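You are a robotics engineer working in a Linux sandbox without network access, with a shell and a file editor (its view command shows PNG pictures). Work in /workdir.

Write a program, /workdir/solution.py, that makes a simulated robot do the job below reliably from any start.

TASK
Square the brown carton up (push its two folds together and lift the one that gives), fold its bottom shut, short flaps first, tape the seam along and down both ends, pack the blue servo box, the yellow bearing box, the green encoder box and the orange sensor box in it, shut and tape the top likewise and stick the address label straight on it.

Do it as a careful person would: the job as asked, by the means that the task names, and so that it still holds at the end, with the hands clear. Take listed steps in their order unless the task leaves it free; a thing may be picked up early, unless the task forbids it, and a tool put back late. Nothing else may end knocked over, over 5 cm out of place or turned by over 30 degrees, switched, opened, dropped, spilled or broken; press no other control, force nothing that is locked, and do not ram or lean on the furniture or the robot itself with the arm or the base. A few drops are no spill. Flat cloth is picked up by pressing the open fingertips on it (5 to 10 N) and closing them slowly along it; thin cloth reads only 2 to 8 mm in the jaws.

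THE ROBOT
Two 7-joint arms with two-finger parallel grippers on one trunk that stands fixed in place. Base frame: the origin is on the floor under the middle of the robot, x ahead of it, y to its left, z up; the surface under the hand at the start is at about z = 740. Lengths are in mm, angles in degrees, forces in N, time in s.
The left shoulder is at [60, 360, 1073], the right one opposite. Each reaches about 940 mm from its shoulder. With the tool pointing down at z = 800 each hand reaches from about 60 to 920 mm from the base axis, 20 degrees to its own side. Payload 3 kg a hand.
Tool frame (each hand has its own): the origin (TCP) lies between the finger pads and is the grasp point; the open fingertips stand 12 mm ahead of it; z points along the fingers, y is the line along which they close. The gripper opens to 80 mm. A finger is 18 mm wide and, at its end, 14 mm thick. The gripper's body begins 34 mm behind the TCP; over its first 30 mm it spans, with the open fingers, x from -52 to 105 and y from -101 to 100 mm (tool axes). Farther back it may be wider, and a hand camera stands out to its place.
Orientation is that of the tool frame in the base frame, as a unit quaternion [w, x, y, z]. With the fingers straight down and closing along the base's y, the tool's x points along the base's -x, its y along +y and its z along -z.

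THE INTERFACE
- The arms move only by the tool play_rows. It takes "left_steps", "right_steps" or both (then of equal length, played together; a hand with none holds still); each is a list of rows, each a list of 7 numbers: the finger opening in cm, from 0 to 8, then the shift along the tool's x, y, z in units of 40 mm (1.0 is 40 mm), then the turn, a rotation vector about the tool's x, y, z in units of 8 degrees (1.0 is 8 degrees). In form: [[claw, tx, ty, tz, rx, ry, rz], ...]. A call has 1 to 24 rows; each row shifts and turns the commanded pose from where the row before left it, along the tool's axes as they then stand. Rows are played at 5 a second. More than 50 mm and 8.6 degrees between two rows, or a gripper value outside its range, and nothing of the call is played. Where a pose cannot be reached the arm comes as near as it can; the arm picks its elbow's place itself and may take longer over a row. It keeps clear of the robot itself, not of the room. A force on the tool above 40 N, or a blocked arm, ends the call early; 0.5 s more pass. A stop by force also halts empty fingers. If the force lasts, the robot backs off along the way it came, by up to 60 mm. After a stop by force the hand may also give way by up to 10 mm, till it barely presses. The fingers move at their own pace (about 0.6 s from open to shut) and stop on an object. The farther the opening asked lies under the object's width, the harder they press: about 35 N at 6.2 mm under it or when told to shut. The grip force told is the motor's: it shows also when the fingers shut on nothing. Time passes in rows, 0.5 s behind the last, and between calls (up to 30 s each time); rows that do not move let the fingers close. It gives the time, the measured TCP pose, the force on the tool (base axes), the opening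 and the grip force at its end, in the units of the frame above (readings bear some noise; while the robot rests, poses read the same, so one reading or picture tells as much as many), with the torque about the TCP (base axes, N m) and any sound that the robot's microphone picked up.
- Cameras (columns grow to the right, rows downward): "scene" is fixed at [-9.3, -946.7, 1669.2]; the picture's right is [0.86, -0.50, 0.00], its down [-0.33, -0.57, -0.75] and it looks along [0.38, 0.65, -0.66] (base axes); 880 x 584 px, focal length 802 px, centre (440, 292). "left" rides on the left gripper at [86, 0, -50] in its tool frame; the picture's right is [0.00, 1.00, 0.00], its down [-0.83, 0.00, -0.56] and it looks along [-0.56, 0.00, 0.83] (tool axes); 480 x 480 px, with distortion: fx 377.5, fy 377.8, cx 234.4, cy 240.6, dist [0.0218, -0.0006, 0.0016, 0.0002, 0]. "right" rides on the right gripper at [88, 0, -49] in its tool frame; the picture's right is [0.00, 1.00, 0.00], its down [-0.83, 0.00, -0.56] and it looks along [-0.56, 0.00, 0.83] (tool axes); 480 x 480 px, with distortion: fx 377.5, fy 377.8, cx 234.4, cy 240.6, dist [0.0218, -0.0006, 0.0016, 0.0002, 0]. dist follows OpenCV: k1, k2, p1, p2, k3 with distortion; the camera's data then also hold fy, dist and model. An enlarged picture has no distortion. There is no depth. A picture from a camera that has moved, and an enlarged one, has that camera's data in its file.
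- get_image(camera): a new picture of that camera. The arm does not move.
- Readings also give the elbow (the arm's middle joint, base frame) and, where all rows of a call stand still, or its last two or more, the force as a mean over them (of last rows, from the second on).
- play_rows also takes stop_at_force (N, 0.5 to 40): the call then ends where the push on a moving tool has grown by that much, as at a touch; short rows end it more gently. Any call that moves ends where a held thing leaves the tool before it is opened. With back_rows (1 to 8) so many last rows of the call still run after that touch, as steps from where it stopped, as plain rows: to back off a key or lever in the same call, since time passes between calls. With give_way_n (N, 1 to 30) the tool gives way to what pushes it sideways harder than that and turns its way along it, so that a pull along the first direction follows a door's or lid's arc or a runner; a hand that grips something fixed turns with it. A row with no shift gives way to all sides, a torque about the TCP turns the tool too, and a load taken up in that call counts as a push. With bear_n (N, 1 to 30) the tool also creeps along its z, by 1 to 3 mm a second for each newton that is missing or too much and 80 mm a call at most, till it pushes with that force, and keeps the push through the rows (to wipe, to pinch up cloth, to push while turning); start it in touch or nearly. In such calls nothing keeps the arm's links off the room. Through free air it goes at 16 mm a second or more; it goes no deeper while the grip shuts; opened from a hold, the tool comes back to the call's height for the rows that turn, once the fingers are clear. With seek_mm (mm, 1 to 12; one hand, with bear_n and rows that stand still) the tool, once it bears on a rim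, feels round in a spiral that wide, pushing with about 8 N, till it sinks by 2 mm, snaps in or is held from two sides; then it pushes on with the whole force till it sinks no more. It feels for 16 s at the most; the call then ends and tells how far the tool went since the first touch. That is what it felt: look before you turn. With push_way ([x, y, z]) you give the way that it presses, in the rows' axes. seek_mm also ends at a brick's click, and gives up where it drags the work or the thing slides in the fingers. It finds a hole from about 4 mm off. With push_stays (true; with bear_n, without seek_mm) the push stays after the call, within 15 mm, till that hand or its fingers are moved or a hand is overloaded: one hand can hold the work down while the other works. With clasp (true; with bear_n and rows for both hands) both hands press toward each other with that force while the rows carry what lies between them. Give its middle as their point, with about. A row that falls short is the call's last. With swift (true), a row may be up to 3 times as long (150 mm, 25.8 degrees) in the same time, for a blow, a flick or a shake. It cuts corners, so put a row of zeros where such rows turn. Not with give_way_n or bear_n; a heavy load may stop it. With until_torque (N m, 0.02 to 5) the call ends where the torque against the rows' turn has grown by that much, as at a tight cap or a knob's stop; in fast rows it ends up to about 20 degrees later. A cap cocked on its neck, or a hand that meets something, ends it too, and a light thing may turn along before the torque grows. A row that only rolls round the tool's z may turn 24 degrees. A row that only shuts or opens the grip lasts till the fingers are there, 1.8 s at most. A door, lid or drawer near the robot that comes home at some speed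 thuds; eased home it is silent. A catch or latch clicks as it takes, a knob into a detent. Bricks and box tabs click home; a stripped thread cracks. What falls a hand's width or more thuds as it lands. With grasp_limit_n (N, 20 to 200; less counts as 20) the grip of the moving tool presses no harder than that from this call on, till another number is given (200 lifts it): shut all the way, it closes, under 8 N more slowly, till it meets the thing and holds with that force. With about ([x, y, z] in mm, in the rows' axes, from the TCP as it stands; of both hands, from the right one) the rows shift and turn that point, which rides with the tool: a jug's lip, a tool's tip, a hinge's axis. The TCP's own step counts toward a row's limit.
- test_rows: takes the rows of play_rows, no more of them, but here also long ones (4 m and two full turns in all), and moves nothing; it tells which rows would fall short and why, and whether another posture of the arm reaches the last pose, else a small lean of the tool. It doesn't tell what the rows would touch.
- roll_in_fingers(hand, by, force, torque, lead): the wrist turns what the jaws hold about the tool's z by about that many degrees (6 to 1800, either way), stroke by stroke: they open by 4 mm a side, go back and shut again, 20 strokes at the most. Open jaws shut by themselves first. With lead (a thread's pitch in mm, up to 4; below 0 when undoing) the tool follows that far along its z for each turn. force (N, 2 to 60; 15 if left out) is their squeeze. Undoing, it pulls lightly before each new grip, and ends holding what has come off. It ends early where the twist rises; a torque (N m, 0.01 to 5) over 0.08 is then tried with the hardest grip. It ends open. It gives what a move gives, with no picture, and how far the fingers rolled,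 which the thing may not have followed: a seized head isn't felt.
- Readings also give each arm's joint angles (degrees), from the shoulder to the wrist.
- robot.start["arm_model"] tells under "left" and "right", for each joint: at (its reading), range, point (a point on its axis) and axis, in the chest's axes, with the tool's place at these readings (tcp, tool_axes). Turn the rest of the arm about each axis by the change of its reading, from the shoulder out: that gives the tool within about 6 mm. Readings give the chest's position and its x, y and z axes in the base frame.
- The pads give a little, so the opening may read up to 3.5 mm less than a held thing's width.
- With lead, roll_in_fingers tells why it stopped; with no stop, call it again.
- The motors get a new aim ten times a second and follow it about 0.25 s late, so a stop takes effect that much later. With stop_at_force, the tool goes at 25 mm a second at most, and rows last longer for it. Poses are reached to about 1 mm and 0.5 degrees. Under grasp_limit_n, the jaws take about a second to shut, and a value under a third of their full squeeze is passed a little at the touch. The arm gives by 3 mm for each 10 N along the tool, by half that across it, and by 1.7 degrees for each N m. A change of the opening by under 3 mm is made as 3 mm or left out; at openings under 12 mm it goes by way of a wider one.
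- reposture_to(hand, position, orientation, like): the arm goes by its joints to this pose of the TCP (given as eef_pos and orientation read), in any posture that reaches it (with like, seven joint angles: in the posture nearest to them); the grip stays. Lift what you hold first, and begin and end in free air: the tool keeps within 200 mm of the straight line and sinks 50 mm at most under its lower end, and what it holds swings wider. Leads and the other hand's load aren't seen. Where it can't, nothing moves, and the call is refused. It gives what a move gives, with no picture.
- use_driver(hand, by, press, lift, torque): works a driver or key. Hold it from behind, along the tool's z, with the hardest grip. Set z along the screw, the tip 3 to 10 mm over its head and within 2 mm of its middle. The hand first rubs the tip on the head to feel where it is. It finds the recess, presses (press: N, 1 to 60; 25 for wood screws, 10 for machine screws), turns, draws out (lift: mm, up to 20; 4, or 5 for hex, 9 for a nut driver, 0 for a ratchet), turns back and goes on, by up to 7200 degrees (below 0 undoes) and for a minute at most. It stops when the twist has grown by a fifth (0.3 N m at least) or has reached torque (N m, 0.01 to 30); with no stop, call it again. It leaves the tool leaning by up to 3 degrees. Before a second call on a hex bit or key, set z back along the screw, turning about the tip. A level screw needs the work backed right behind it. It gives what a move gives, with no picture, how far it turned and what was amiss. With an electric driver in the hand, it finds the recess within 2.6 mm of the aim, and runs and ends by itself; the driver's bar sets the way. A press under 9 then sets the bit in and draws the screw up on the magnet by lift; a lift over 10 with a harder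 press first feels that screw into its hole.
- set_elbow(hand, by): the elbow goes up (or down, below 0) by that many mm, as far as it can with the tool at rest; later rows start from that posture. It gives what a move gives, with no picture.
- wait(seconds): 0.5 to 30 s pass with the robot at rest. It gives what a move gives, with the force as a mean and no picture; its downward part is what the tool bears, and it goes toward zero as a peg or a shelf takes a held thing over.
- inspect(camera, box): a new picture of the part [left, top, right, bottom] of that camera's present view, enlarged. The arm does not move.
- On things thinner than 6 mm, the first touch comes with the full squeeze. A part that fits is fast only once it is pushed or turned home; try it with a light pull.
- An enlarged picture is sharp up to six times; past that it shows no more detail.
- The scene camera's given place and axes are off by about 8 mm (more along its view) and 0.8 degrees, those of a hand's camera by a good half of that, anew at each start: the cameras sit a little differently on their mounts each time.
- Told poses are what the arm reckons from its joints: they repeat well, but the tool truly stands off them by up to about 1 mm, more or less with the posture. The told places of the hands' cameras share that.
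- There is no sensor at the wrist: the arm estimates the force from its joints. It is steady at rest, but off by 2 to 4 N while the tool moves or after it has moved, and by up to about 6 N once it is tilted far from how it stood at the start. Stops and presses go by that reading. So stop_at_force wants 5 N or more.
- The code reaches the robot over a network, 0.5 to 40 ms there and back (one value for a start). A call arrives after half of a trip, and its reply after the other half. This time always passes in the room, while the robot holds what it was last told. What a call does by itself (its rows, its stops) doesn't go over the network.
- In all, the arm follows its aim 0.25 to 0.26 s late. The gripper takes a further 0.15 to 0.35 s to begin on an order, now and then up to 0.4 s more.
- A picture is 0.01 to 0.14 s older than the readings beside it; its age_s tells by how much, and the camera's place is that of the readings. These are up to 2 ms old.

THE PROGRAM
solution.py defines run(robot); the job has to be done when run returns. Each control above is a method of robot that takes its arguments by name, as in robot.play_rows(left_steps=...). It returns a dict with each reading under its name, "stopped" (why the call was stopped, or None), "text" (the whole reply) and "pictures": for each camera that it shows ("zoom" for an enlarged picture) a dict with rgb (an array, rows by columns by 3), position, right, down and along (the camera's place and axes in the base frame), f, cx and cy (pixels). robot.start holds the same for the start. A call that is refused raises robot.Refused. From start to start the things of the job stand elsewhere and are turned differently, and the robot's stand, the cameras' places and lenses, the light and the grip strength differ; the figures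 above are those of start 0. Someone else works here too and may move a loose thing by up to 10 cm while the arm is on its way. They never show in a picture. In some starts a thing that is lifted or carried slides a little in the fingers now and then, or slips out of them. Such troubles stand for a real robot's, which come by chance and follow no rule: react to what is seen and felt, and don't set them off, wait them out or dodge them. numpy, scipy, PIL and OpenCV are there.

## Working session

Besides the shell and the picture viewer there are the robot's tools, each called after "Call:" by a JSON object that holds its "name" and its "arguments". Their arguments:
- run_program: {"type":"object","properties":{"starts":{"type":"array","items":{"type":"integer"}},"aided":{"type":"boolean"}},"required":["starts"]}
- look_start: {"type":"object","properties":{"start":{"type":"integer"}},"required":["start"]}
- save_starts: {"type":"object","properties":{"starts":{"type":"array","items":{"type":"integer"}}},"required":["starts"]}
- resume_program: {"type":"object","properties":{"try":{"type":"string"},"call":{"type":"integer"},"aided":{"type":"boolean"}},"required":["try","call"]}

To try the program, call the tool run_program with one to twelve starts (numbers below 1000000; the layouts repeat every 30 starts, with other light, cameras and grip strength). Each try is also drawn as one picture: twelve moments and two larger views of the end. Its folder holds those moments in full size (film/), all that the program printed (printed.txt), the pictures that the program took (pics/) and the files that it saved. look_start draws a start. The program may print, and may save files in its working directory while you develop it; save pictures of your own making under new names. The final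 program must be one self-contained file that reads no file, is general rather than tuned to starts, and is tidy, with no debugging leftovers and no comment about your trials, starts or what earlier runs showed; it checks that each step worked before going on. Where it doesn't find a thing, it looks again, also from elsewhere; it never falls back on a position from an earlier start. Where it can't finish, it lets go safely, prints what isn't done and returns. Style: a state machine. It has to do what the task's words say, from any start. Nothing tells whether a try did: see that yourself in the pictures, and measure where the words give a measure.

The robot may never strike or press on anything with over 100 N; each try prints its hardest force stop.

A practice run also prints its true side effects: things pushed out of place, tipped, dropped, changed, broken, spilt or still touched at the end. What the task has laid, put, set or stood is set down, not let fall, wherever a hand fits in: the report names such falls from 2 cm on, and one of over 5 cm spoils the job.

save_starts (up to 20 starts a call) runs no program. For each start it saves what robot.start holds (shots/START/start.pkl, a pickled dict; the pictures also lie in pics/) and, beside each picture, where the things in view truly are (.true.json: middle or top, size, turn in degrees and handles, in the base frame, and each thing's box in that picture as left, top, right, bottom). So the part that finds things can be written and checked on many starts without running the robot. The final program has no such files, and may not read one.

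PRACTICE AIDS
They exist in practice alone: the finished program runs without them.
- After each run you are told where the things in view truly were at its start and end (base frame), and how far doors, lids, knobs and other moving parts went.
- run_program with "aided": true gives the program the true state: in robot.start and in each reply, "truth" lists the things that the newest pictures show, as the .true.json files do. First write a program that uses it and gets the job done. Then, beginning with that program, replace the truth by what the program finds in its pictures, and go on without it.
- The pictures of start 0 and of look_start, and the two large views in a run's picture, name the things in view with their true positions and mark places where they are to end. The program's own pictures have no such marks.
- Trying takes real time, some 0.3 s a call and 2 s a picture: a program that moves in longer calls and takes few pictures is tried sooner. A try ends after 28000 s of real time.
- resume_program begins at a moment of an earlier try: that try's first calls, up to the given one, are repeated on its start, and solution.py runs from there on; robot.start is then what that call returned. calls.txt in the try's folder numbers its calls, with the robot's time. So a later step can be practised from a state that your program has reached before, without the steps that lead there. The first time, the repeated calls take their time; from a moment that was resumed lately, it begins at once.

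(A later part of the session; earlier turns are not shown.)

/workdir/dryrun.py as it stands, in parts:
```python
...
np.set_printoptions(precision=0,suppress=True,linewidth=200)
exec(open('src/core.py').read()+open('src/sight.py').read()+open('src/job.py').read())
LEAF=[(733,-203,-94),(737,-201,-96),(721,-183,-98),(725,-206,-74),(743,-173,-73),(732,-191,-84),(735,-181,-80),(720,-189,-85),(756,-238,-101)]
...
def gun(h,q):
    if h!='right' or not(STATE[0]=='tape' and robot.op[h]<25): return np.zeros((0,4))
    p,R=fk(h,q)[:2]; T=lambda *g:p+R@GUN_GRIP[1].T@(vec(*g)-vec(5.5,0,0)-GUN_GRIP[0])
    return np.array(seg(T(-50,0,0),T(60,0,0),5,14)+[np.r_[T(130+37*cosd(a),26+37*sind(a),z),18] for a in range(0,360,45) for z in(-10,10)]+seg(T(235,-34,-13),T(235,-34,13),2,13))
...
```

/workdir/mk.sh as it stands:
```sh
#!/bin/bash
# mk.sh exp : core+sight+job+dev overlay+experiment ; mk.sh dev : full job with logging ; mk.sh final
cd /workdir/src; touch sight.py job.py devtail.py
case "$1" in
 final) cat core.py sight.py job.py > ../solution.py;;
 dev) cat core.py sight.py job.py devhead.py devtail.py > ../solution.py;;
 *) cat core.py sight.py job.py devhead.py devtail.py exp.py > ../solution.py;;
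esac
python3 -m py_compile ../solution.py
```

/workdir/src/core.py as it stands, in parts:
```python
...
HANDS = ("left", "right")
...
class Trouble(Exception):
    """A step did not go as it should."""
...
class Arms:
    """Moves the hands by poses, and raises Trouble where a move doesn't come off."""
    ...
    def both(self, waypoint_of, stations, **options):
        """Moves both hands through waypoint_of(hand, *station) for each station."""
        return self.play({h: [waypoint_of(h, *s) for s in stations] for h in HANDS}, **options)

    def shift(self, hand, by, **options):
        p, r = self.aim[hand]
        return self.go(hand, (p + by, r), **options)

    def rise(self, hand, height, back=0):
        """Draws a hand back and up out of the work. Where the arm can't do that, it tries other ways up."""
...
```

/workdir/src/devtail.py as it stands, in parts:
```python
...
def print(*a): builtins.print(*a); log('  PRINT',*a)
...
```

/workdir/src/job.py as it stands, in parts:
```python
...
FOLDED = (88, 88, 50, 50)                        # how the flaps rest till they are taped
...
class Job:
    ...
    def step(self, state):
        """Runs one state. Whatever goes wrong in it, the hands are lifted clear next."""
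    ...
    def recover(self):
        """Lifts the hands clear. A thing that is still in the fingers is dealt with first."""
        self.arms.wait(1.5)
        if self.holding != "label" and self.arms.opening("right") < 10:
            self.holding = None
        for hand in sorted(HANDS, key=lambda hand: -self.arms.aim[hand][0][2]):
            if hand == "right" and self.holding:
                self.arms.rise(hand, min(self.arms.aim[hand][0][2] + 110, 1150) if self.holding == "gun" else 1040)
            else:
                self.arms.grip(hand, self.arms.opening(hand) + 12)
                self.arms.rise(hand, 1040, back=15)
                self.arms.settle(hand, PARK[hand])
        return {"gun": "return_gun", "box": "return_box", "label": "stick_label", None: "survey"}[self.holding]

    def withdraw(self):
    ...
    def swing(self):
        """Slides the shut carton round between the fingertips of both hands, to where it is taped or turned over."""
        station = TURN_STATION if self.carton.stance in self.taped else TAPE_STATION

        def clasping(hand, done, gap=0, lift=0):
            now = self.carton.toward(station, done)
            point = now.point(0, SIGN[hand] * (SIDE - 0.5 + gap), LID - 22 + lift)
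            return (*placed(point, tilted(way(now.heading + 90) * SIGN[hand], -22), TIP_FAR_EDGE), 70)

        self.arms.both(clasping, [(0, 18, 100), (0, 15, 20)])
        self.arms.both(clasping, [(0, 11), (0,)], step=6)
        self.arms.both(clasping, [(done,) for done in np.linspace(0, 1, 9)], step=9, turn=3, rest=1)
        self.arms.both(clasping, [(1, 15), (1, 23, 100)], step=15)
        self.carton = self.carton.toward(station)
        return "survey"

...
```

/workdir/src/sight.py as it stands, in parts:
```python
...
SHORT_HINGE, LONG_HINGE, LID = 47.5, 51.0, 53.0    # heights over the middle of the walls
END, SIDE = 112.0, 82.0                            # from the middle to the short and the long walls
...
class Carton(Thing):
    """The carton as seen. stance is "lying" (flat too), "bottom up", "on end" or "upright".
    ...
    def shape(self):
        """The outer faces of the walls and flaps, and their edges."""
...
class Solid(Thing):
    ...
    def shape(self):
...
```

```bash
cd /workdir; grep -n -A60 "look_for_gun" runs/099_start144/log.txt | head -90 | cut -c1-190
```

```text
23:  PRINT look_for_gun
24:== #3 look_for_gun t=376 call 24 cpu 17
25-385.5 aim_camera:832 Sr [ 433 -525 1068] e [-0.  -0.1  0.4] F [-1.2 -0.4  2. ] op 79.7 q [-21, -28, 2, 150, -16, 52, -110]
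26-386.4 aim_camera:833 r [ 433 -525 1068] e [-0.1 -0.2  0.3] F [-1.1 -0.4  2. ] op 79.7 q [-21, -28, 2, 150, -16, 52, -110]
27-390.9 aim_camera:832 Sr [ 437 -545 1068] e [-0.1 -0.5 -0. ] F [-0.8 -2.1  1.7] op 79.7 q [-30, -16, -1, 135, 12, 72, 44]
28-391.8 aim_camera:833 r [ 437 -545 1068] e [-0.2 -0.4 -0.1] F [-0.9 -2.1  1.6] op 79.7 q [-30, -16, -1, 135, 12, 72, 44]
29-  GUN v12 [ 377.4 -541.2  769. ] h0.5 tilt 0 0.74 | true None
30-396.5 grip_gun:1181 Sr [ 430 -541  989] e [0.2 0.1 0.1] F [-1.  -1.2  2.7] op 79.7 q [-61, -25, 36, 155, 30, 40, -49]
31-398.0 grip_gun:1182 r [ 430 -541  819] e [-0.1  0.4 -0.1] F [-0.3 -0.4  0.7] op 79.7 q [-56, 11, 26, 159, -4, 2, -27]
32-  CLOSE v13 [ 377.4 -541.2  769. ] h0.5 tilt 0 -> [ 376.6 -540.4  769. ] h0.8 tilt 0
33-400.2 grip_gun:1184 r [ 430 -541  809] e [-0.1 -0.  -0.1] F [-0.5 -1.2  0.8] op 41.8 q [-52, 13, 22, 158, -6, 1, -26]
34-402.4 grip_gun:1185 r [ 430 -541  769] e [-0.6 -0.4 -0.2] F [-0.3 -0.9  1.7] op 41.8 q [-42, 22, 12, 156, -7, -6, -25]
35-403.5 grip_gun:1187 Gr [ 430 -541  769] e [-0.7 -0.4 -0.3] F [-1.  -0.9  5.3] op 21.8 gf 29.1 q [-42, 22, 12, 156, -7, -6, -25]
36-  SEAT v14 236.0 False
37-404.7 experiment:1671 Gr [ 430 -541  769] e [-0.7 -0.4 -0.3] F [ 0.1 -0.3  1.5] op 42.0 gf 0.1 q [-42, 22, 12, 156, -7, -6, -25]
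38-406.2 experiment:1675 r [ 412 -541  776] e [-0.3 -0.3  0.3] F [0.  0.7 2.7] op 42.0 q [-36, 17, 6, 156, -7, 6, -23]
39-407.4 experiment:1675 Gr [ 412 -541  776] e [-0.2 -0.2  0.2] F [-0.2  0.4  2.8] op 21.8 gf 28.8 q [-36, 17, 6, 156, -7, 6, -23]
40-410.3 experiment:1677 r [ 543 -540  938] e [0.  0.2 0.3] F [-4.1  1.7 -0.4] op 21.8 q [-17, 40, 4, 83, -15, 114, -12]
41-412.8 experiment:1677 r [ 543 -540 1138] e [-0.4 -0.5  0.1] F [-1.2  0.9 -1.3] op 21.8 q [-15, 33, 3, 66, -18, 137, -20]
42-== #4 tape t=413 call 44 cpu 20
43-415.1 tape:1270 r [ 632 -214 1214] e [ 0.3 -0.5  0.3] F [-1.5  1.6 -1.8] op 21.8 q [-6, 31, 1, 73, 66, 126, 55]
44-416.9 tape:1271 Sr [ 632 -214 1214] e [-0.4 -0.2 -0.9] F [-3.   0.3 -3. ] op 21.8 q [-31, 36, 38, 74, 50, 116, 60]
45-421.0 tape:1273 Sl [ 330 -208 1086] e [-0.3 -0.3  0.3] F [-0.2  1.  -1.1] op 79.7 q [70, 15, -4, 97, -7, 71, 106]
46-422.3 tape:1274 l [ 367 -255 1001] e [ 0.3 -0.6  0.1] F [ 0.7 -0.2 -1.9] op 55.7 q [71, 29, -6, 87, -5, 65, 105]
47-424.8 tape:1275 l [ 367 -255  930] e [ 0.7 -1.3  6.6] F [ 0.6  0.5 12.3] op 55.2 q [70, 33, -6, 91, -5, 58, 106]
48-426.6 tape:1276 r [ 551 -112 1124] e [-0.2  0.4 -0.2] F [-2.8  1.5  0.6] op 21.8 q [-29, 24, 40, 103, 54, 100, 46]
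49-  SEAT v15 153.0 0.353
50-  PRINT tape: the gun has slid in the fingers
51-== #5 recover t=427 call 50 cpu 20
52-429.8 rise:197 r [ 551 -112 1150] e [ 0.5 -0.  -0.4] F [-2.8 -0.3 -1.3] op 21.8 q [-29, 22, 40, 102, 56, 102, 48]
53-431.6 recover:815 Gl [ 367 -255  930] e [ 1.8 -2.3 13.2] F [-0.5 -0.4  5.5] op 67.0 gf 0.0 q [70, 33, -6, 90, -5, 58, 105]
54-433.7 rise:197 l [ 366 -256 1040] e [ 0.2 -0.4 -0.2] F [ 1.3  0.5 -0.3] op 67.2 q [70, 28, -6, 85, -5, 70, 105]
55-  ?? stopped (right hand) the force on the tool passed its limit at 43 N (the readings are from after the stop); the commanded pose is now the measured one
56-  stopped: stopped (right hand): the force on the tool passed its limit at 43 N (the readings are from after the stop); the commanded pose is now the measured one
57-436.3 recover:817 Sl [ 494  -80 1111] e [0. 0. 0.] F [-8.1 -5.3 -1.9] op 67.2 q [50, 9, 0, 102, -20, 68, 39]
58-  PRINT recover: stopped (right hand): the force on the tool passed its limit at 43 N (the readings are from after the stop); the commanded pose is now the measured one
59-== #6 recover t=436 call 56 cpu 20
60-  ?? left hand out of reach, approached as far as the arm can row 1 (row 1: the arm can't take that pose from this posture; short by 0.0 mm and 3.0 degrees)
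61-440.8 recover:815 Gl [ 494  -80 1111] e [-2.8 -0.4 -0.7] F [-0.5 -1.  -1.5] op 79.2 gf 0.0 q [51, 9, 0, 103, -21, 68, 39]
62-  REFUSED reposture_to it found no way there; nothing moved
63-  ?? left hand out of reach, approached as far as the arm can row 1 (row 1: the arm can't take that pose from this posture; short by 0.0 mm and 3.0 degrees)
64-440.8 recover:817 Sl [ 494  -80 1111] e [-2.8 -0.4 -0.7] F [-0.5 -1.  -1.5] op 79.2 q [51, 9, 0, 103, -21, 68, 39]
65-  PRINT recover: it found no way there; nothing moved
66-== #7 recover t=441 call 58 cpu 20
67-443.6 recover:815 Gl [ 494  -80 1111] e [-2.8 -0.4 -0.7] F [-0.4 -1.1 -1.5] op 79.2 gf 0.1 q [51, 9, 0, 103, -21, 68, 39]
68-  ?? heard thud
69-  ?? stopped (right hand) the held thing left the tool; the commanded pose is now the measured one
70-  stopped: stopped (right hand): the held thing left the tool; the commanded pose is now the measured one
71-445.1 recover:817 Sl [ 536   13 1119] e [0. 0. 0.] F [ 2.1  4.2 -1.1] op 79.2 q [44, 4, -2, 108, -20, 67, 32]
72-  PRINT recover: stopped (right hand): the held thing left the tool; the commanded pose is now the measured one
73-== #8 recover t=445 call 61 cpu 20
74-448.2 recover:815 Gr [ 551 -112 1150] e [7.2 6.4 3.8] F [-0.8  1.4  3.1] op 12.0 gf 0.1 q [-29, 21, 40, 103, 58, 100, 49]
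75-450.7 recover:817 Sr [ 430 -520 1120] e [ 0.4 -0.1  0. ] F [-1.  -0.8  2.1] op 12.0 q [-23, -27, 0, 139, 0, 68, -23]
76-451.4 recover:815 Gl [ 536   13 1119] e [-4.2 -7.3 -0.6] F [-0.5  1.  -0.6] op 79.2 gf 0.2 q [44, 4, -2, 108, -20, 67, 31]
77-454.2 recover:817 Sl [ 400  560 1120] e [0.1 0.  0. ] F [ 0.9 -0.4 -0.1] op 79.2 q [-30, -29, -1, 140, 0, 69, -30]
78-== #9 survey t=454 call 66 cpu 20
79-457.2 aim_camera:832 Sr [ 487 -394 1196] e [-0.6  0.3  0.6] F [-1.  -1.4  2.3] op 12.0 q [-6, -20, -4, 121, 13, 85, -115]
80-459.7 aim_camera:833 r [ 487 -394 1196] e [-0.1 -0.1  0.4] F [-0.7 -1.7  1.6] op 79.4 q [-6, -20, -5, 121, 13, 85, -115]
81-462.6 aim_camera:832 Sl [ 393   -3 1196] e [-0.6 -0.5  0.3] F [ 1.5  1.6 -0.5] op 79.2 q [46, -20, 0, 126, 9, 62, -35]
82-463.5 aim_camera:833 l [ 393   -3 1196] e [-0.3 -0.2  0.2] F [ 1.7  1.6 -0.9] op 79.2 q [46, -20, 0, 126, 9, 62, -35]
83-  CARTON v17 seen bottom up 365.3 -189.1 h43.6 s90 [86, 89, 51, 53] 0.59 | true None | 10s
84-== #10 swing t=464 call 70 cpu 31
--
243:== #31 look_for_gun t=673 call 176 cpu 74
244-674.9 aim_camera:832 Sr [ 433 -525 1068] e [-0.   0.1 -0. ] F [ 0.8 -0.7  2.2] op 69.6 q [-21, -28, 2, 150, -16, 52, -110]
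245-676.2 aim_camera:833 r [ 433 -525 1068] e [-0.1 -0.  -0. ] F [ 0.7 -0.4  2.5] op 79.4 q [-21, -28, 2, 150, -16, 52, -110]
246-680.6 aim_camera:832 Sr [ 437 -545 1068] e [ 0.1 -0.2 -0.2] F [-1.2  0.9  1.4] op 79.4 q [-29, -16, -2, 135, 12, 71, 44]
247-681.5 aim_camera:833 r [ 437 -545 1068] e [ 0.  -0.2 -0.2] F [-1.1  0.8  1.3] op 79.4 q [-29, -16, -2, 135, 12, 71, 44]
248-  GUN v39 None  | true None
249-  FALLEN v39 None None  | true None
250-687.9 aim_camera:832 Sr [ 433 -420 1068] e [ 0.1 -0.  -0.2] F [ 1.1 -1.3  2.1] op 79.4 q [-6, -32, 2, 152, -17, 58, -95]
251-688.8 aim_camera:833 r [ 433 -420 1068] e [ 0.1 -0.1 -0.2] F [ 0.8 -1.2  2.5] op 79.4 q [-6, -32, 2, 152, -17, 58, -95]
252-693.1 aim_camera:832 Sr [ 437 -440 1068] e [-0.1 -0.4 -0. ] F [-0.8  1.4  3.1] op 79.4 q [-16, -24, -2, 143, 14, 69, 56]
253-694.1 aim_camera:833 r [ 437 -440 1068] e [-0.1 -0.4 -0. ] F [-0.5  1.3  2.9] op 79.4 q [-16, -24, -2, 143, 14, 69, 56]
254-  GUN v41 None  | true None
255-  FALLEN v41 None None  | true None
256-699.5 aim_camera:832 Sr [ 518 -630 1068] e [0.4 0.6 0.4] F [-0.7 -2.3  3.2] op 79.4 q [-26, -7, -2, 130, -17, 49, -117]
257-700.4 aim_camera:833 r [ 518 -630 1068] e [0.3 0.6 0.5] F [-0.6 -2.3  3.1] op 79.4 q [-26, -7, -2, 130, -17, 49, -117]
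258-704.9 aim_camera:832 Sr [ 522 -650 1068] e [-0.1  0.3 -0.1] F [-1.5  1.1  1.6] op 79.4 q [-29, 6, -7, 109, 12, 76, 40]
259-705.8 aim_camera:833 r [ 522 -650 1068] e [-0.1  0.2 -0.1] F [-1.6  1.1  1.6] op 79.4 q [-29, 6, -7, 109, 12, 76, 40]
260-  GUN v43 None  | true None
261-  FALLEN v43 None None  | true None
262:  PRINT look_for_gun: the tape gun is not to be seen
263-709.4 grip_gun:1181 Sr [ 430 -541  989] e [-0.  -0.4 -0.3] F [-1.2 -1.   0.7] op 79.4 q [-60, -24, 35, 155, 30, 40, -49]
264-710.9 grip_gun:1182 r [ 430 -541  819] e [-0.  -0.2  0.1] F [-0.6 -2.4  1.3] op 79.4 q [-56, 11, 27, 159, -1, 3, -30]
265-  CLOSE v44 [ 377.4 -541.2  769. ] h0.5 tilt 0 -> [ 328.8 -493.8  769. ] h11.0 tilt 0
```

View /workdir/runs/099_start144/film.png

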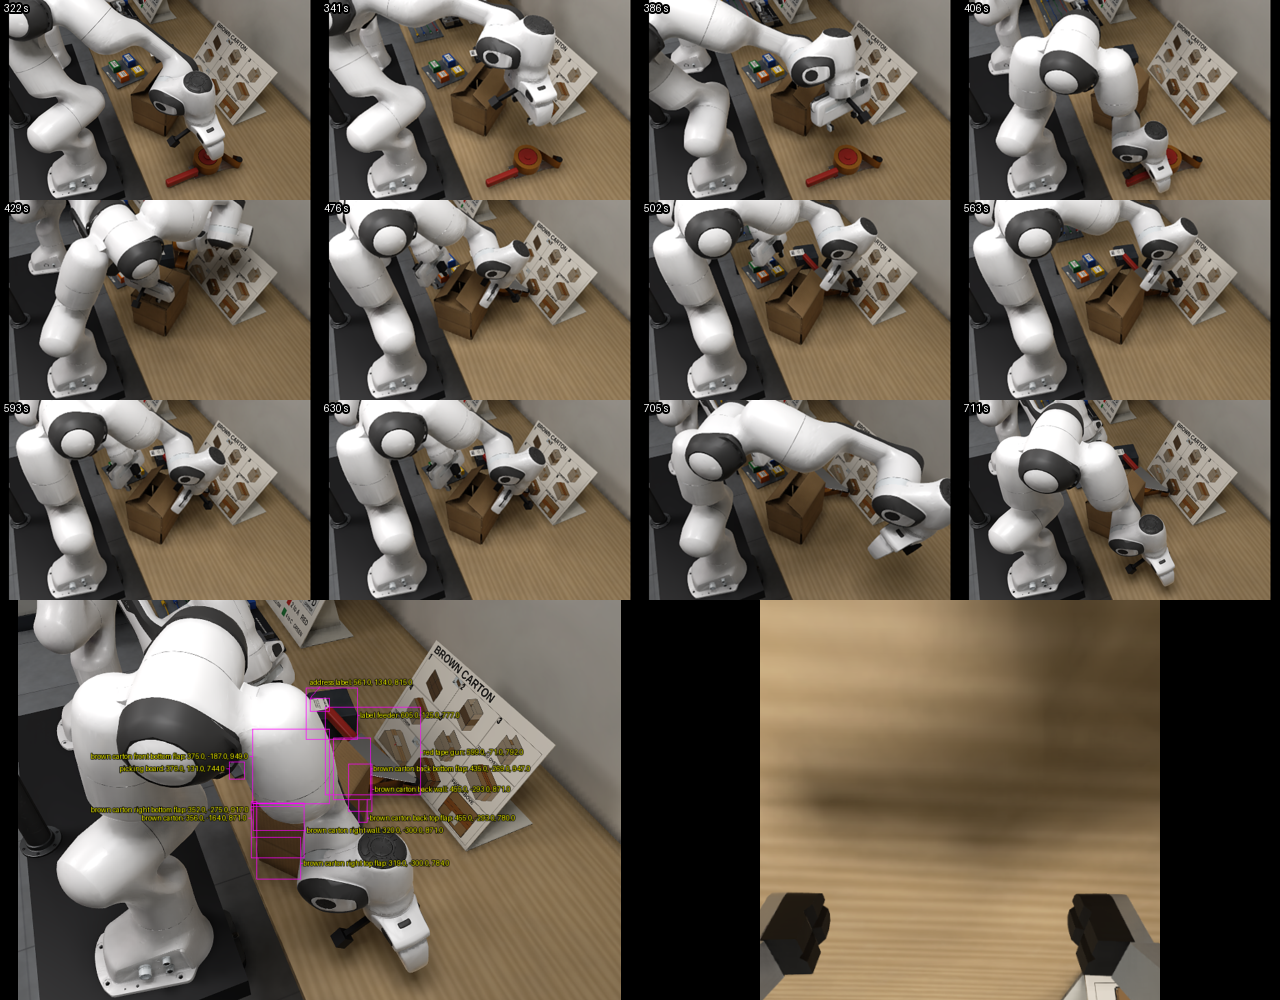

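```bash
cd /workdir && sed -n 83,135p runs/099_start144/log.txt | cut -c1-190; grep CARTON runs/099_start144/log.txt | cut -c1-100
```

```text
  CARTON v17 seen bottom up 365.3 -189.1 h43.6 s90 [86, 89, 51, 53] 0.59 | true None | 10s
== #10 swing t=464 call 70 cpu 31
475.9 swing:1045 l [ 290 -110  930] e [-0.3  0.1 -0.2] F [ 1.7  1.8 -0.3] op 70.1 q [35, 4, 26, 144, -35, 13, 48]
475.9 swing:1045 r [ 441 -268  930] e [ 0.  -0.1  0.1] F [-0.3 -1.   1.6] op 69.6 q [5, -6, 2, 147, 22, 54, -142]
477.6 swing:1046 l [ 300 -121  910] e [-1.7  0.9 -0.7] F [-3.1  6.2 -0.7] op 70.1 q [36, 10, 23, 141, -44, 12, 54]
477.6 swing:1046 r [ 430 -257  910] e [ 1.8 -1.3  1.1] F [ 3.4 -3.6  2.2] op 69.6 q [6, -5, 3, 150, 24, 50, -142]
481.8 swing:1047 l [ 379 -128  910] e [-0.9  1.1 -1.2] F [-3.4  6.3 -0.7] op 70.1 q [28, 16, 25, 133, -37, 13, 36]
481.8 swing:1047 r [ 501 -272  910] e [ 1.3 -1.7  1. ] F [ 2.6 -6.2  2.9] op 69.6 q [4, 5, 2, 137, 22, 52, -140]
483.9 swing:1048 l [ 365 -110 1010] e [ 0.  -0.1 -0.5] F [ 1.6  1.7 -0.9] op 70.1 q [20, -1, 38, 137, -6, 22, 12]
483.9 swing:1048 r [ 515 -290 1010] e [0.4 0.3 0.3] F [-2.2 -0.4  3.4] op 69.6 q [2, -3, 0, 130, 19, 68, -137]
== #11 survey t=484 call 76 cpu 31
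485.8 aim_camera:832 Sl [ 393   -4 1196] e [-0.3  0.2  0.1] F [ 1.1  2.  -1.4] op 70.1 q [46, -20, 0, 126, 9, 62, -34]
486.9 aim_camera:833 l [ 393   -4 1196] e [-0.1 -0.   0.3] F [-0.3  1.9 -0.5] op 79.9 q [46, -20, 0, 126, 9, 62, -35]
488.1 aim_camera:832 Sr [ 487 -396 1196] e [ 0.1 -0.6  0.4] F [-0.9  0.2  3.5] op 69.6 q [-8, -20, -3, 121, 13, 86, -116]
489.2 aim_camera:833 r [ 487 -396 1196] e [-0.2 -0.2 -0.4] F [-0.8 -0.6  3.4] op 79.4 q [-8, -20, -3, 121, 13, 85, -116]
  CARTON v19 seen bottom up 404.6 -229.4 h39.4 s90 [86, 94, 50, 53] 0.61 | true None | 4s
== #12 swing t=489 call 80 cpu 35
495.8 swing:1045 l [ 335 -145  930] e [-0.2  0.  -0.2] F [1.6 2.4 0.2] op 70.1 q [46, 11, 13, 136, -26, 13, 33]
495.8 swing:1045 r [ 474 -314  930] e [-0.   0.2 -0.4] F [-0.4 -0.3  1.8] op 69.6 q [1, -2, -1, 142, 21, 56, -143]
497.5 swing:1046 l [ 345 -157  910] e [-1.8  0.8 -0.6] F [-2.1  6.4  0. ] op 70.1 q [48, 16, 11, 132, -30, 12, 35]
497.5 swing:1046 r [ 465 -302  910] e [ 1.7 -1.5  1. ] F [ 3.6 -4.8  2.5] op 69.6 q [2, -1, 0, 144, 22, 52, -143]
500.0 swing:1047 l [ 379 -128  910] e [-1.5  0.9 -0.7] F [-4.2  7.4 -0.4] op 70.1 q [41, 15, 13, 134, -26, 11, 28]
500.0 swing:1047 r [ 501 -272  910] e [ 1.9 -1.4  0.9] F [ 2.5 -7.2  1.6] op 69.6 q [4, 5, 2, 137, 23, 53, -140]
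502.3 swing:1048 l [ 365 -110 1010] e [-0.6 -0.3  0.9] F [ 1.   2.5 -0.5] op 70.1 q [36, -1, 21, 137, -6, 22, 12]
502.3 swing:1048 r [ 515 -290 1010] e [-0.3  0.7  0.5] F [-0.3  1.2  0.9] op 69.6 q [2, -3, 0, 130, 19, 68, -137]
== #13 survey t=502 call 86 cpu 35
504.1 aim_camera:832 Sl [ 393   -4 1196] e [-0.3 -0.1  0. ] F [-0.3  2.3 -1.1] op 70.1 q [46, -20, 0, 126, 9, 62, -35]
505.5 aim_camera:833 l [ 393   -4 1196] e [-0.2 -0.2 -0.1] F [-0.3  2.2 -1.1] op 79.9 q [46, -20, 0, 126, 9, 62, -35]
507.5 aim_camera:832 Sr [ 487 -396 1196] e [ 0.7  0.8 -1. ] F [ 0.8 -0.8  1.6] op 69.6 q [-8, -20, -3, 121, 13, 86, -116]
509.3 aim_camera:833 r [ 487 -396 1196] e [ 0.1 -0.3 -0.2] F [ 0.9 -0.6  1.9] op 79.4 q [-8, -20, -3, 121, 13, 86, -116]
  CARTON v21 seen bottom up 404.0 -230.0 h39.3 s90 [87, 94, 50, 53] 0.61 | true None | 4s
== #14 swing t=509 call 90 cpu 39
515.8 swing:1045 l [ 335 -145  930] e [ 0.5 -0.1 -0.6] F [ 1.8  2.9 -0.3] op 70.1 q [46, 11, 14, 135, -26, 13, 32]
515.8 swing:1045 r [ 473 -315  930] e [ 0.5 -0.5 -0.9] F [ 1.2 -1.1  1.6] op 69.6 q [1, -2, -1, 142, 20, 56, -143]
517.6 swing:1046 l [ 344 -157  910] e [-1.2  1.4 -0.8] F [-1.8  7.6  0. ] op 70.1 q [47, 16, 12, 132, -29, 12, 34]
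517.6 swing:1046 r [ 464 -303  910] e [ 1.3 -1.4  1.7] F [ 5.  -4.6  1.8] op 69.6 q [2, -1, 0, 145, 22, 52, -143]
520.1 swing:1047 l [ 379 -128  910] e [-0.9  0.8 -0.7] F [-3.5  7.6  0. ] op 70.1 q [41, 15, 13, 134, -26, 11, 28]
520.1 swing:1047 r [ 501 -272  910] e [ 1.8 -1.8  1.5] F [ 3.1 -5.4  3.5] op 69.6 q [4, 5, 2, 137, 23, 53, -141]
522.2 swing:1048 l [ 365 -110 1010] e [-0.1 -0.3  0.2] F [ 0.7  2.6 -1. ] op 70.1 q [36, -1, 21, 137, -6, 22, 12]
522.2 swing:1048 r [ 515 -290 1010] e [ 0.1 -0.3  0.4] F [-0.7 -0.9  3.2] op 69.6 q [2, -3, 0, 130, 19, 68, -137]
== #15 survey t=522 call 96 cpu 39
524.1 aim_camera:832 Sl [ 393   -4 1196] e [0.  0.1 0.2] F [ 0.4  1.6 -1.2] op 70.1 q [46, -20, -1, 126, 9, 62, -34]
525.4 aim_camera:833 l [ 393   -4 1196] e [0.1 0.1 0.2] F [ 0.6  1.8 -1.1] op 79.9 q [46, -20, -1, 126, 9, 62, -35]
526.7 aim_camera:832 Sr [ 487 -396 1196] e [-0.1 -0.7  0.2] F [-1.5 -0.3  1.1] op 69.6 q [-8, -20, -3, 121, 13, 86, -116]
528.0 aim_camera:833 r [ 487 -396 1196] e [ 0.1 -0.6  0.2] F [-1.7 -0.3  0.8] op 79.4 q [-8, -20, -3, 121, 13, 86, -116]
  CARTON v23 seen bottom up 404.6 -230.0 h39.5 s90 [87, 94, 50, 53] 0.63 | true None | 4s
== #16 swing t=528 call 100 cpu 43
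534.3 swing:1045 l [ 335 -146  930] e [-0.1 -0.3  0.4] F [2.  3.  0.1] op 70.1 q [46, 11, 13, 135, -26, 13, 32]
534.3 swing:1045 r [ 474 -314  930] e [ 0.3  0.4 -0.1] F [-0.3 -0.7  2.5] op 69.6 q [1, -2, -1, 142, 20, 56, -143]
536.1 swing:1046 l [ 345 -157  910] e [-1.2  1.2 -0.7] F [-5.2  7.7  0.1] op 70.1 q [47, 16, 11, 132, -29, 12, 34]
536.1 swing:1046 r [ 465 -303  910] e [ 1.5 -1.3  1. ] F [ 4.7 -5.3  3.1] op 69.6 q [2, -1, 0, 144, 22, 52, -143]
538.6 swing:1047 l [ 379 -128  910] e [-1.5  0.9 -0.8] F [-2.9  6.6  0.3] op 70.1 q [41, 15, 13, 134, -25, 10, 27]
538.6 swing:1047 r [ 501 -272  910] e [ 1.3 -1.7  1.4] F [ 3.4 -6.8  2.6] op 69.6 q [4, 5, 2, 137, 22, 53, -140]
  CARTON v10 seen bottom up 439.9 -198.6 h37.8 s90 [93, 89, 52, 52] 0.62 | true None | 7s
  CARTON v17 seen bottom up 365.3 -189.1 h43.6 s90 [86, 89, 51, 53] 0.59 | true None | 10s
  CARTON v19 seen bottom up 404.6 -229.4 h39.4 s90 [86, 94, 50, 53] 0.61 | true None | 4s
  CARTON v21 seen bottom up 404.0 -230.0 h39.3 s90 [87, 94, 50, 53] 0.61 | true None | 4s
  CARTON v23 seen bottom up 404.6 -230.0 h39.5 s90 [87, 94, 50, 53] 0.63 | true None | 4s
  CARTON v25 seen bottom up 404.9 -229.1 h39.5 s90 [86, 94, 50, 50] 0.62 | true None | 4s
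  CARTON v27 seen bottom up 405.1 -228.9 h39.4 s90 [94, 94, 50, 53] 0.61 | true None | 4s
  CARTON v29 seen bottom up 405.1 -228.5 h39.3 s90 [94, 94, 50, 53] 0.62 | true None | 4s
  CARTON v31 seen bottom up 405.5 -228.5 h39.5 s90 [94, 94, 50, 53] 0.62 | true None | 4s
  CARTON v33 seen bottom up 405.5 -228.5 h39.3 s90 [94, 94, 50, 53] 0.62 | true None | 4s
  CARTON v35 seen bottom up 405.1 -228.5 h39.5 s90 [94, 94, 50, 53] 0.62 | true None | 4s
  CARTON v37 seen bottom up 404.9 -228.5 h39.1 s90 [94, 94, 50, 53] 0.63 | true None | 4s
```

```bash
cd /workdir && ls runs/099_start144/film; python3 - <<'EOF'
import cv2,glob,numpy as np
fs=sorted(glob.glob('runs/099_start144/film/*'))
ims=[cv2.imread(f) for f in fs[5:11]]
print([i.shape for i in ims])
h,w=ims[0].shape[:2]
ims=[cv2.resize(i[int(h*.15):int(h*.8),int(w*.33):int(w*.8)],(520,480)) for i in ims]
cv2.imwrite('m.png',np.vstack([np.hstack(ims[:3]),np.hstack(ims[3:])]))
EOF
grep -E "^(5[5-9]|6[0-3])[0-9]\.[0-9] swing" runs/099_start144/log.txt | grep " l " | cut -c1-60
```

```text
00_322s.png
01_341s.png
02_386s.png
03_406s.png
04_429s.png
05_476s.png
06_502s.png
07_563s.png
08_593s.png
09_630s.png
10_705s.png
11_711s.png
[(400, 640, 3), (400, 640, 3), (400, 640, 3), (400, 640, 3), (400, 640, 3), (400, 640, 3)]
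553.1 swing:1045 l [ 335 -145  930] e [-0.  -0.1  0. ] F [ 1
554.8 swing:1046 l [ 345 -156  910] e [-1.   1.4 -1.1] F [-3
557.4 swing:1047 l [ 379 -128  910] e [-1.6  0.9 -1.1] F [-3
559.5 swing:1048 l [ 365 -110 1010] e [ 0.3 -0.1  0.6] F [ 0
573.4 swing:1045 l [ 336 -144  930] e [-0.2 -0.1 -0.1] F [1.
575.1 swing:1046 l [ 345 -156  910] e [-1.4  1.1 -0.6] F [-1
577.7 swing:1047 l [ 379 -128  910] e [-1.9  1.  -0.9] F [-4
579.8 swing:1048 l [ 365 -110 1010] e [ 0.1 -0.6  0.2] F [ 1
592.5 swing:1045 l [ 336 -144  930] e [ 0.1 -0.6  0.2] F [ 1
594.2 swing:1046 l [ 345 -156  910] e [-1.3  1.1 -0.6] F [-3
596.8 swing:1047 l [ 379 -128  910] e [-1.3  1.6 -0.7] F [-2
598.9 swing:1048 l [ 365 -110 1010] e [ 0.4 -0.1  0.5] F [ 1
611.0 swing:1045 l [ 336 -144  930] e [-0.1  0.2  0.5] F [ 1
612.8 swing:1046 l [ 345 -156  910] e [-1.2  0.7  0. ] F [-2
615.3 swing:1047 l [ 379 -128  910] e [-0.8  1.2 -0.8] F [-3
617.4 swing:1048 l [ 365 -110 1010] e [-0.3 -0.3  0.5] F [ 0
629.5 swing:1045 l [ 336 -144  930] e [ 0.   0.  -0.4] F [ 0
631.3 swing:1046 l [ 346 -156  910] e [-1.4  0.7 -0.6] F [-4
633.8 swing:1047 l [ 379 -128  910] e [-0.8  1.8 -0.9] F [-3
635.9 swing:1048 l [ 365 -110 1010] e [ 0.2  0.4 -0.1] F [ 1
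```

View /workdir/m.png

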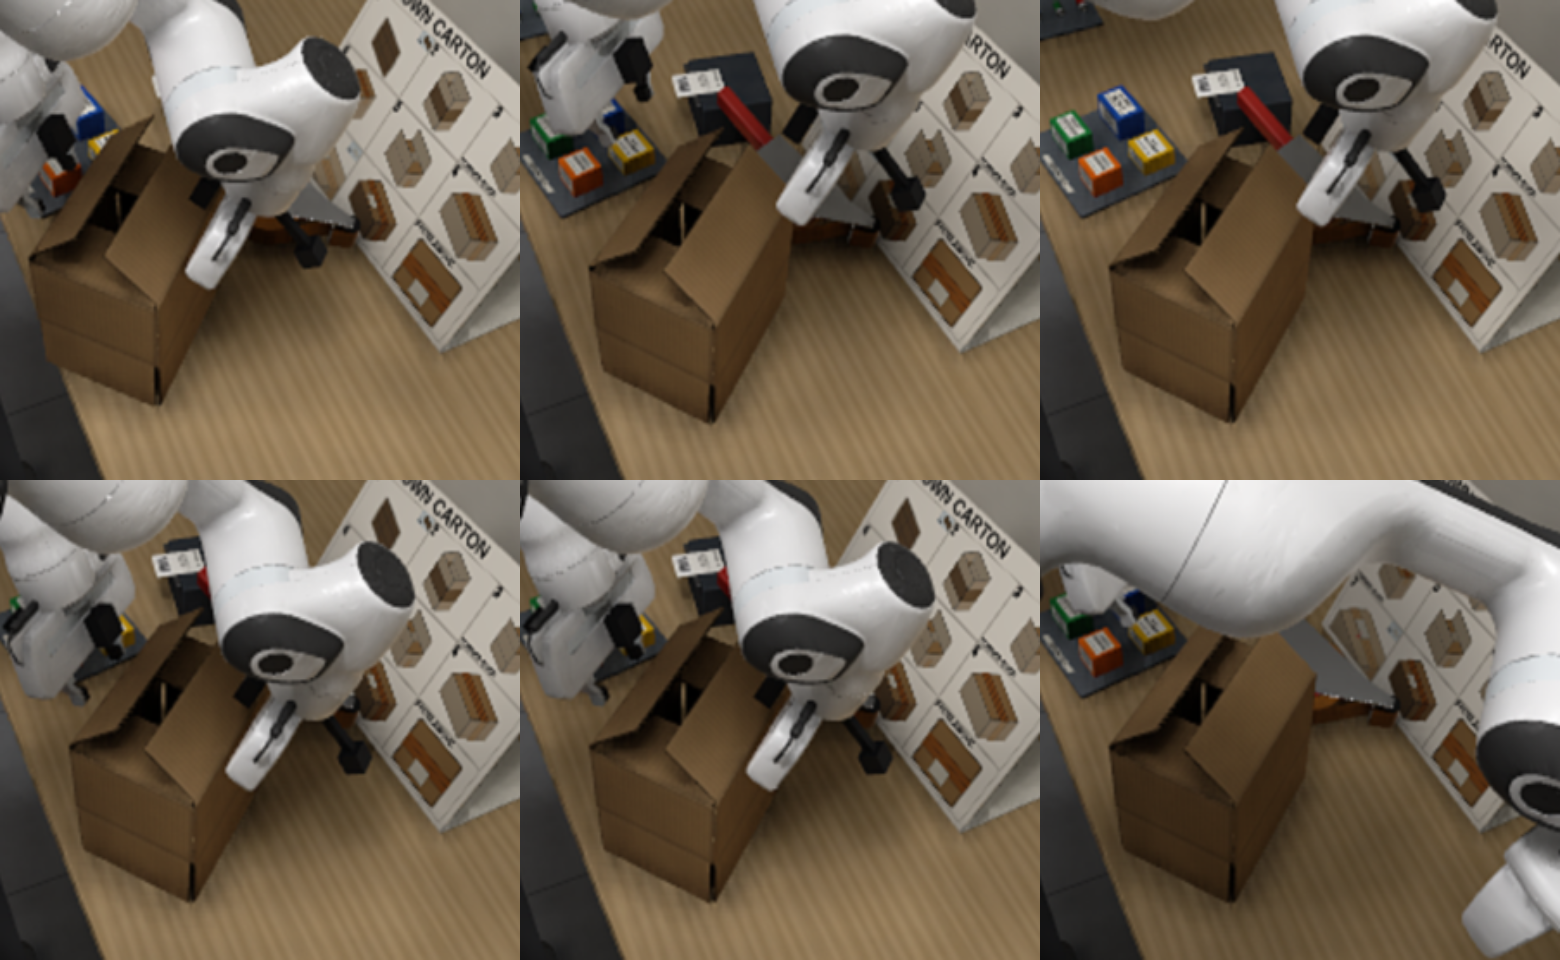

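```bash
cd /workdir && python3 - <<'EOF'
j=open('src/job.py').read()
def rep(a,b):
    global j
    assert j.count(a)==1,(a,j.count(a)); j=j.replace(a,b)
rep('''                self.arms.rise(hand, 1040, back=15)
''','''                self.arms.rise(hand, 1040, back=15)
                if self.holding == "gun":    # straight aside first: by its joints, the arm would swing into the gun
                    self.arms.shift(hand, Y * max(150 - self.arms.aim[hand][0][1], 0), step=30)
''')
rep('''        """Slides the shut carton round between the fingertips of both hands, to where it is taped or turned over."""''',
'''        """Takes the shut carton round between the fingertips of both hands, to where it is taped or turned over."""''')
rep('''(SIDE - 0.5 + gap), LID - 22 + lift)''','''(SIDE - 2 + gap), LID - 22 + lift)''')
rep('''        self.arms.both(clasping, [(0, 18, 100), (0, 15, 20)])
        self.arms.both(clasping, [(0, 11), (0,)], step=6)
        self.arms.both(clasping, [(done,) for done in np.linspace(0, 1, 9)], step=9, turn=3, rest=1)
        self.arms.both(clasping, [(1, 15), (1, 23, 100)], step=15)
''','''        self.arms.both(clasping, [(0, 20, 100), (0, 17, 20)])
        self.arms.both(clasping, [(0, 13), (0,)], step=6, rest=1)
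        self.arms.both(clasping, [(done, 0, 5) for done in np.linspace(0, 1, 9)] + [(1,)], step=9, turn=3, rest=1)
        self.arms.both(clasping, [(1, 17), (1, 25, 100)], step=15)
''')
open('src/job.py','w').write(j)
EOF
./mk.sh exp; cat > /tmp/from.py <<'EOF'
job.lenses={h:() for h in HANDS}
for stance in ('bottom up','upright'):
  for stop in (5,9,14,16):
    job.carton=Carton(stance,440,-200,40,90,FOLDED); job.step('survey'); job.step('look_for_gun'); job.step('take_gun')
    n=[0]; _pl=Arms.play
    def pl(s,*a,**k):
        r=_pl(s,*a,**k); n[0]+=1
        if n[0]==stop: raise Trouble('test %d'%stop)
        return r
    Arms.play=pl; job.step('tape'); Arms.play=_pl
    st=job.step('recover'); job.step(st)
EOF
sed -i "s/STATE\[0\]=='tape' and/STATE[0] in('tape','recover') and/" dryrun.py
FROM="$(cat /tmp/from.py)" timeout 400 python3 dryrun.py recover,return_gun | grep -v "^==" | grep -v -E "return_gun:12(0[6-9]|1)" | cut -c1-150
```

```text
tape: test 5
  rise:197 r [ 543. -113. 1150.] q [-28, 22, 39, 102, 55, 104, 47] arms=31
  rise:197 l [ 368. -260. 1040.] q [72, 29, -8, 82, -4, 71, 106] arms=-10
  recover:818 l [ 368.  150. 1040.] q [56, -31, -18, 153, -21, 57, 92] arms=17
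  recover:819 Sl [ 400.  560. 1120.] q [-30, -29, 0, 140, 0, 69, -30] 
  return_gun:1205 r [ 522. -545.  964.] q [-41, 32, 31, 96, -26, 107, -7] 
tape: test 9
  rise:197 r [ 484. -163. 1150.] q [-34, 8, 36, 116, 58, 111, 27] arms=24
  rise:197 l [ 368. -260. 1040.] q [72, 29, -8, 82, -4, 71, 106] arms=-9
  recover:818 l [ 368.  150. 1040.] q [56, -31, -18, 153, -21, 57, 92] arms=8
  recover:819 Sl [ 400.  560. 1120.] q [-30, -29, 0, 140, 0, 69, -30] 
  return_gun:1205 r [ 522. -545.  964.] q [-38, 31, 27, 96, -24, 106, -9] 
tape: test 14
  rise:197 r [ 208. -394. 1082.] q [-20, -16, -24, 152, 21, 127, -62] butt=23 arms=59
  rise:197 l [ 395. -147. 1040.] q [54, 2, 2, 133, -13, 13, 18] 
  recover:818 l [ 395.  150. 1040.] q [47, -38, -21, 169, -3, 17, -20] lim=4
  recover:819 Sl [ 400.  560. 1120.] q [-30, -29, 0, 140, 0, 69, -30] lim=7
  return_gun:1205 r [ 522. -545.  964.] q [-8, 28, -9, 97, -13, 102, -19] 
tape: test 16
  rise:197 r [ 212. -391. 1063.] q [-19, -14, -23, 153, 21, 123, -57] butt=26
  rise:197 l [ 395. -147. 1040.] q [54, 2, 2, 133, -13, 13, 18] 
  recover:818 l [ 395.  150. 1040.] q [47, -38, -21, 169, -3, 17, -20] lim=4
  recover:819 Sl [ 400.  560. 1120.] q [-30, -29, 0, 140, 0, 69, -30] lim=7
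  return_gun:1205 r [ 522. -545.  964.] q [-7, 28, -9, 97, -13, 102, -19] 
tape: test 5
  rise:197 r [ 543. -113. 1086.] q [-26, 26, 38, 105, 52, 100, 42] arms=59 leaf=11
  rise:197 l [ 368. -260. 1040.] q [73, 29, -9, 82, -3, 71, 106] arms=-6
  recover:818 l [ 368.  150. 1040.] q [57, -32, -19, 153, -21, 58, 92] arms=20
  recover:819 Sl [ 400.  560. 1120.] q [-30, -29, 0, 140, 0, 69, -30] 
  return_gun:1205 r [ 522. -545.  964.] q [-40, 32, 29, 96, -25, 107, -8] 
tape: test 9
  rise:197 r [ 484. -163. 1140.] q [-33, 8, 35, 117, 58, 110, 26] arms=29
  rise:197 l [ 368. -260. 1040.] q [73, 29, -9, 82, -3, 71, 106] arms=-9
  recover:818 l [ 368.  150. 1040.] q [57, -32, -19, 153, -21, 58, 92] arms=9
  recover:819 Sl [ 400.  560. 1120.] q [-30, -29, 0, 140, 0, 69, -30] 
  return_gun:1205 r [ 522. -545.  964.] q [-37, 31, 27, 96, -24, 106, -9] 
tape: test 14
  rise:197 r [ 208. -394. 1004.] q [-24, -3, -19, 154, 19, 116, -72] butt=41 arms=59
  rise:197 l [ 395. -147. 1040.] q [39, 3, 16, 133, -15, 13, 19] 
  recover:818 l [ 395.  150. 1040.] q [41, -37, -11, 169, 12, 17, -30] lim=4
  recover:819 Sl [ 400.  560. 1120.] q [-30, -29, 0, 140, 0, 69, -30] lim=7
  return_gun:1205 r [ 522. -545.  964.] q [-10, 28, -6, 97, -14, 102, -18] 
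tape: test 16
  rise:197 r [ 212. -391.  984.] q [-22, 0, -19, 154, 20, 112, -67] butt=46
  rise:197 l [ 395. -147. 1040.] q [39, 3, 16, 133, -15, 13, 19] 
  recover:818 l [ 395.  150. 1040.] q [41, -37, -11, 169, 12, 17, -30] lim=4
  recover:819 Sl [ 400.  560. 1120.] q [-30, -29, 0, 140, 0, 69, -30] lim=7
  return_gun:1205 r [ 522. -545.  964.] q [-9, 28, -7, 97, -13, 102, -19] 
t=710
```

Call:
{"name": "resume_program", "arguments": {"try": "095_start144", "call": 145, "aided": false}}

```text
start 144: the program ran to its end; ended at 727 s after 200 calls; force stops 0; side effects: none; picture: runs/100_start144/film.png
truly, at the start (base frame, mm): blue servo box middle [416.0, 183.0, 769.0], turned -80.0 degrees; brown carton inside top [406.0, -133.0, 823.0], turned -100.0 degrees; yellow bearing box middle [432.0, 89.0, 763.0], turned -80.0 degrees; green encoder box middle [331.0, 169.0, 766.0], turned -80.0 degrees; orange sensor box middle [347.0, 75.0, 767.0], turned -80.0 degrees; address label middle [561.0, 134.0, 815.0], turned -101.0 degrees; brown carton front top flap middle [540.0, -156.0, 742.0], turned to 0.0 degrees (shut 90.0, open 0.0); brown carton left top flap middle [541.0, -125.0, 748.0], turned to 0.0 degrees (shut 90.0, open 0.0); brown carton back top flap middle [514.0, -313.0, 751.0], turned to 0.0 degrees (shut 90.0, open 0.0); carton leaflet middle [794.0, -182.0, 873.0], turned -88.0 degrees; brown carton right top flap middle [505.0, -342.0, 745.0], turned to -0.0 degrees (shut 90.0, open 0.0); brown carton left wall middle [455.0, -111.0, 748.0], turned to 2.0 degrees (shut 90.0, open 0.0); brown carton back wall middle [424.0, -298.0, 751.0], turned to 178.0 degrees (shut 90.0, open 0.0); brown carton right wall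 middle [419.0, -328.0, 745.0], turned to 2.0 degrees (shut 90.0, open 0.0); label feeder middle [605.0, 125.0, 777.0], turned -101.0 degrees; brown carton left bottom flap middle [369.0, -96.0, 748.0], turned to 0.0 degrees (shut 90.0, open 0.0)
truly, at the end (base frame, mm): brown carton middle [404.0, -124.0, 871.0], turned -139.0 degrees; blue servo box middle [416.0, 183.0, 769.0], turned -80.0 degrees; brown carton inside top [457.0, -186.0, 916.0], turned -139.0 degrees; yellow bearing box middle [432.0, 89.0, 763.0], turned -80.0 degrees; green encoder box middle [331.0, 169.0, 766.0], turned -80.0 degrees; orange sensor box middle [347.0, 75.0, 767.0], turned -80.0 degrees; address label middle [561.0, 134.0, 815.0], turned -101.0 degrees; brown carton right bottom flap middle [402.0, -235.0, 917.0], turned to 91.4 degrees (shut 90.0, open 0.0); red tape gun middle [466.0, -524.0, 769.0], turned 1.0 degrees; brown carton back bottom flap middle [479.0, -221.0, 922.0], turned to 90.2 degrees (shut 90.0, open 0.0); brown carton right wall middle [370.0, -261.0, 871.0], turned to 87.6 degrees (shut 90.0, open 0.0); green hose plug middle [406.0, 492.0, 756.0], turned 0.0 degrees; brown carton back wall middle [506.0, -252.0, 871.0], turned to 92.4 degrees (shut 90.0, open 0.0); red hose plug middle [447.0, 492.0, 756.0], turned 0.0 degrees; hose board middle [380.0, 720.0, 744.0], turned -90.0 degrees; brown carton front bottom flap middle [430.0, -154.0, 922.0], turned to 90.3 degrees (shut 90.0, open 0.0)
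truly, parts that move: brown carton front top flap turns from 90 (shut) to 0 (open) degrees: 0 at the start, 0 to 1.5 on the way, 0.9 at the end; brown carton left top flap turns from 90 (shut) to 0 (open) degrees: 0 at the start, 0 to 0 on the way, -0 at the end; brown carton back top flap turns from 90 (shut) to 0 (open) degrees: 0 at the start, 0 to 1 on the way, 0.8 at the end; brown carton right top flap turns from 90 (shut) to 0 (open) degrees: -0 at the start, -0 to -0 on the way, 0 at the end; brown carton left wall turns from 90 (shut) to 0 (open) degrees: 2 at the start, 2 to 88.8 on the way, 87.6 at the end; brown carton back wall turns from 90 (shut) to 0 (open) degrees: 178 at the start, 91.2 to 178 on the way, 92.4 at the end; brown carton right wall turns from 90 (shut) to 0 (open) degrees: 2 at the start, 2 to 88.8 on the way, 87.6 at the end; brown carton left bottom flap turns from 90 (shut) to 0 (open) degrees: 0 at the start, 0 to 90.1 on the way, 90.1 at the end
look_for_gun
tape: the gun has slid in the fingers
stopped in row 7 (right hand): the held thing left the tool; the commanded pose is now the measured one
check_tape: the tape falls short
```

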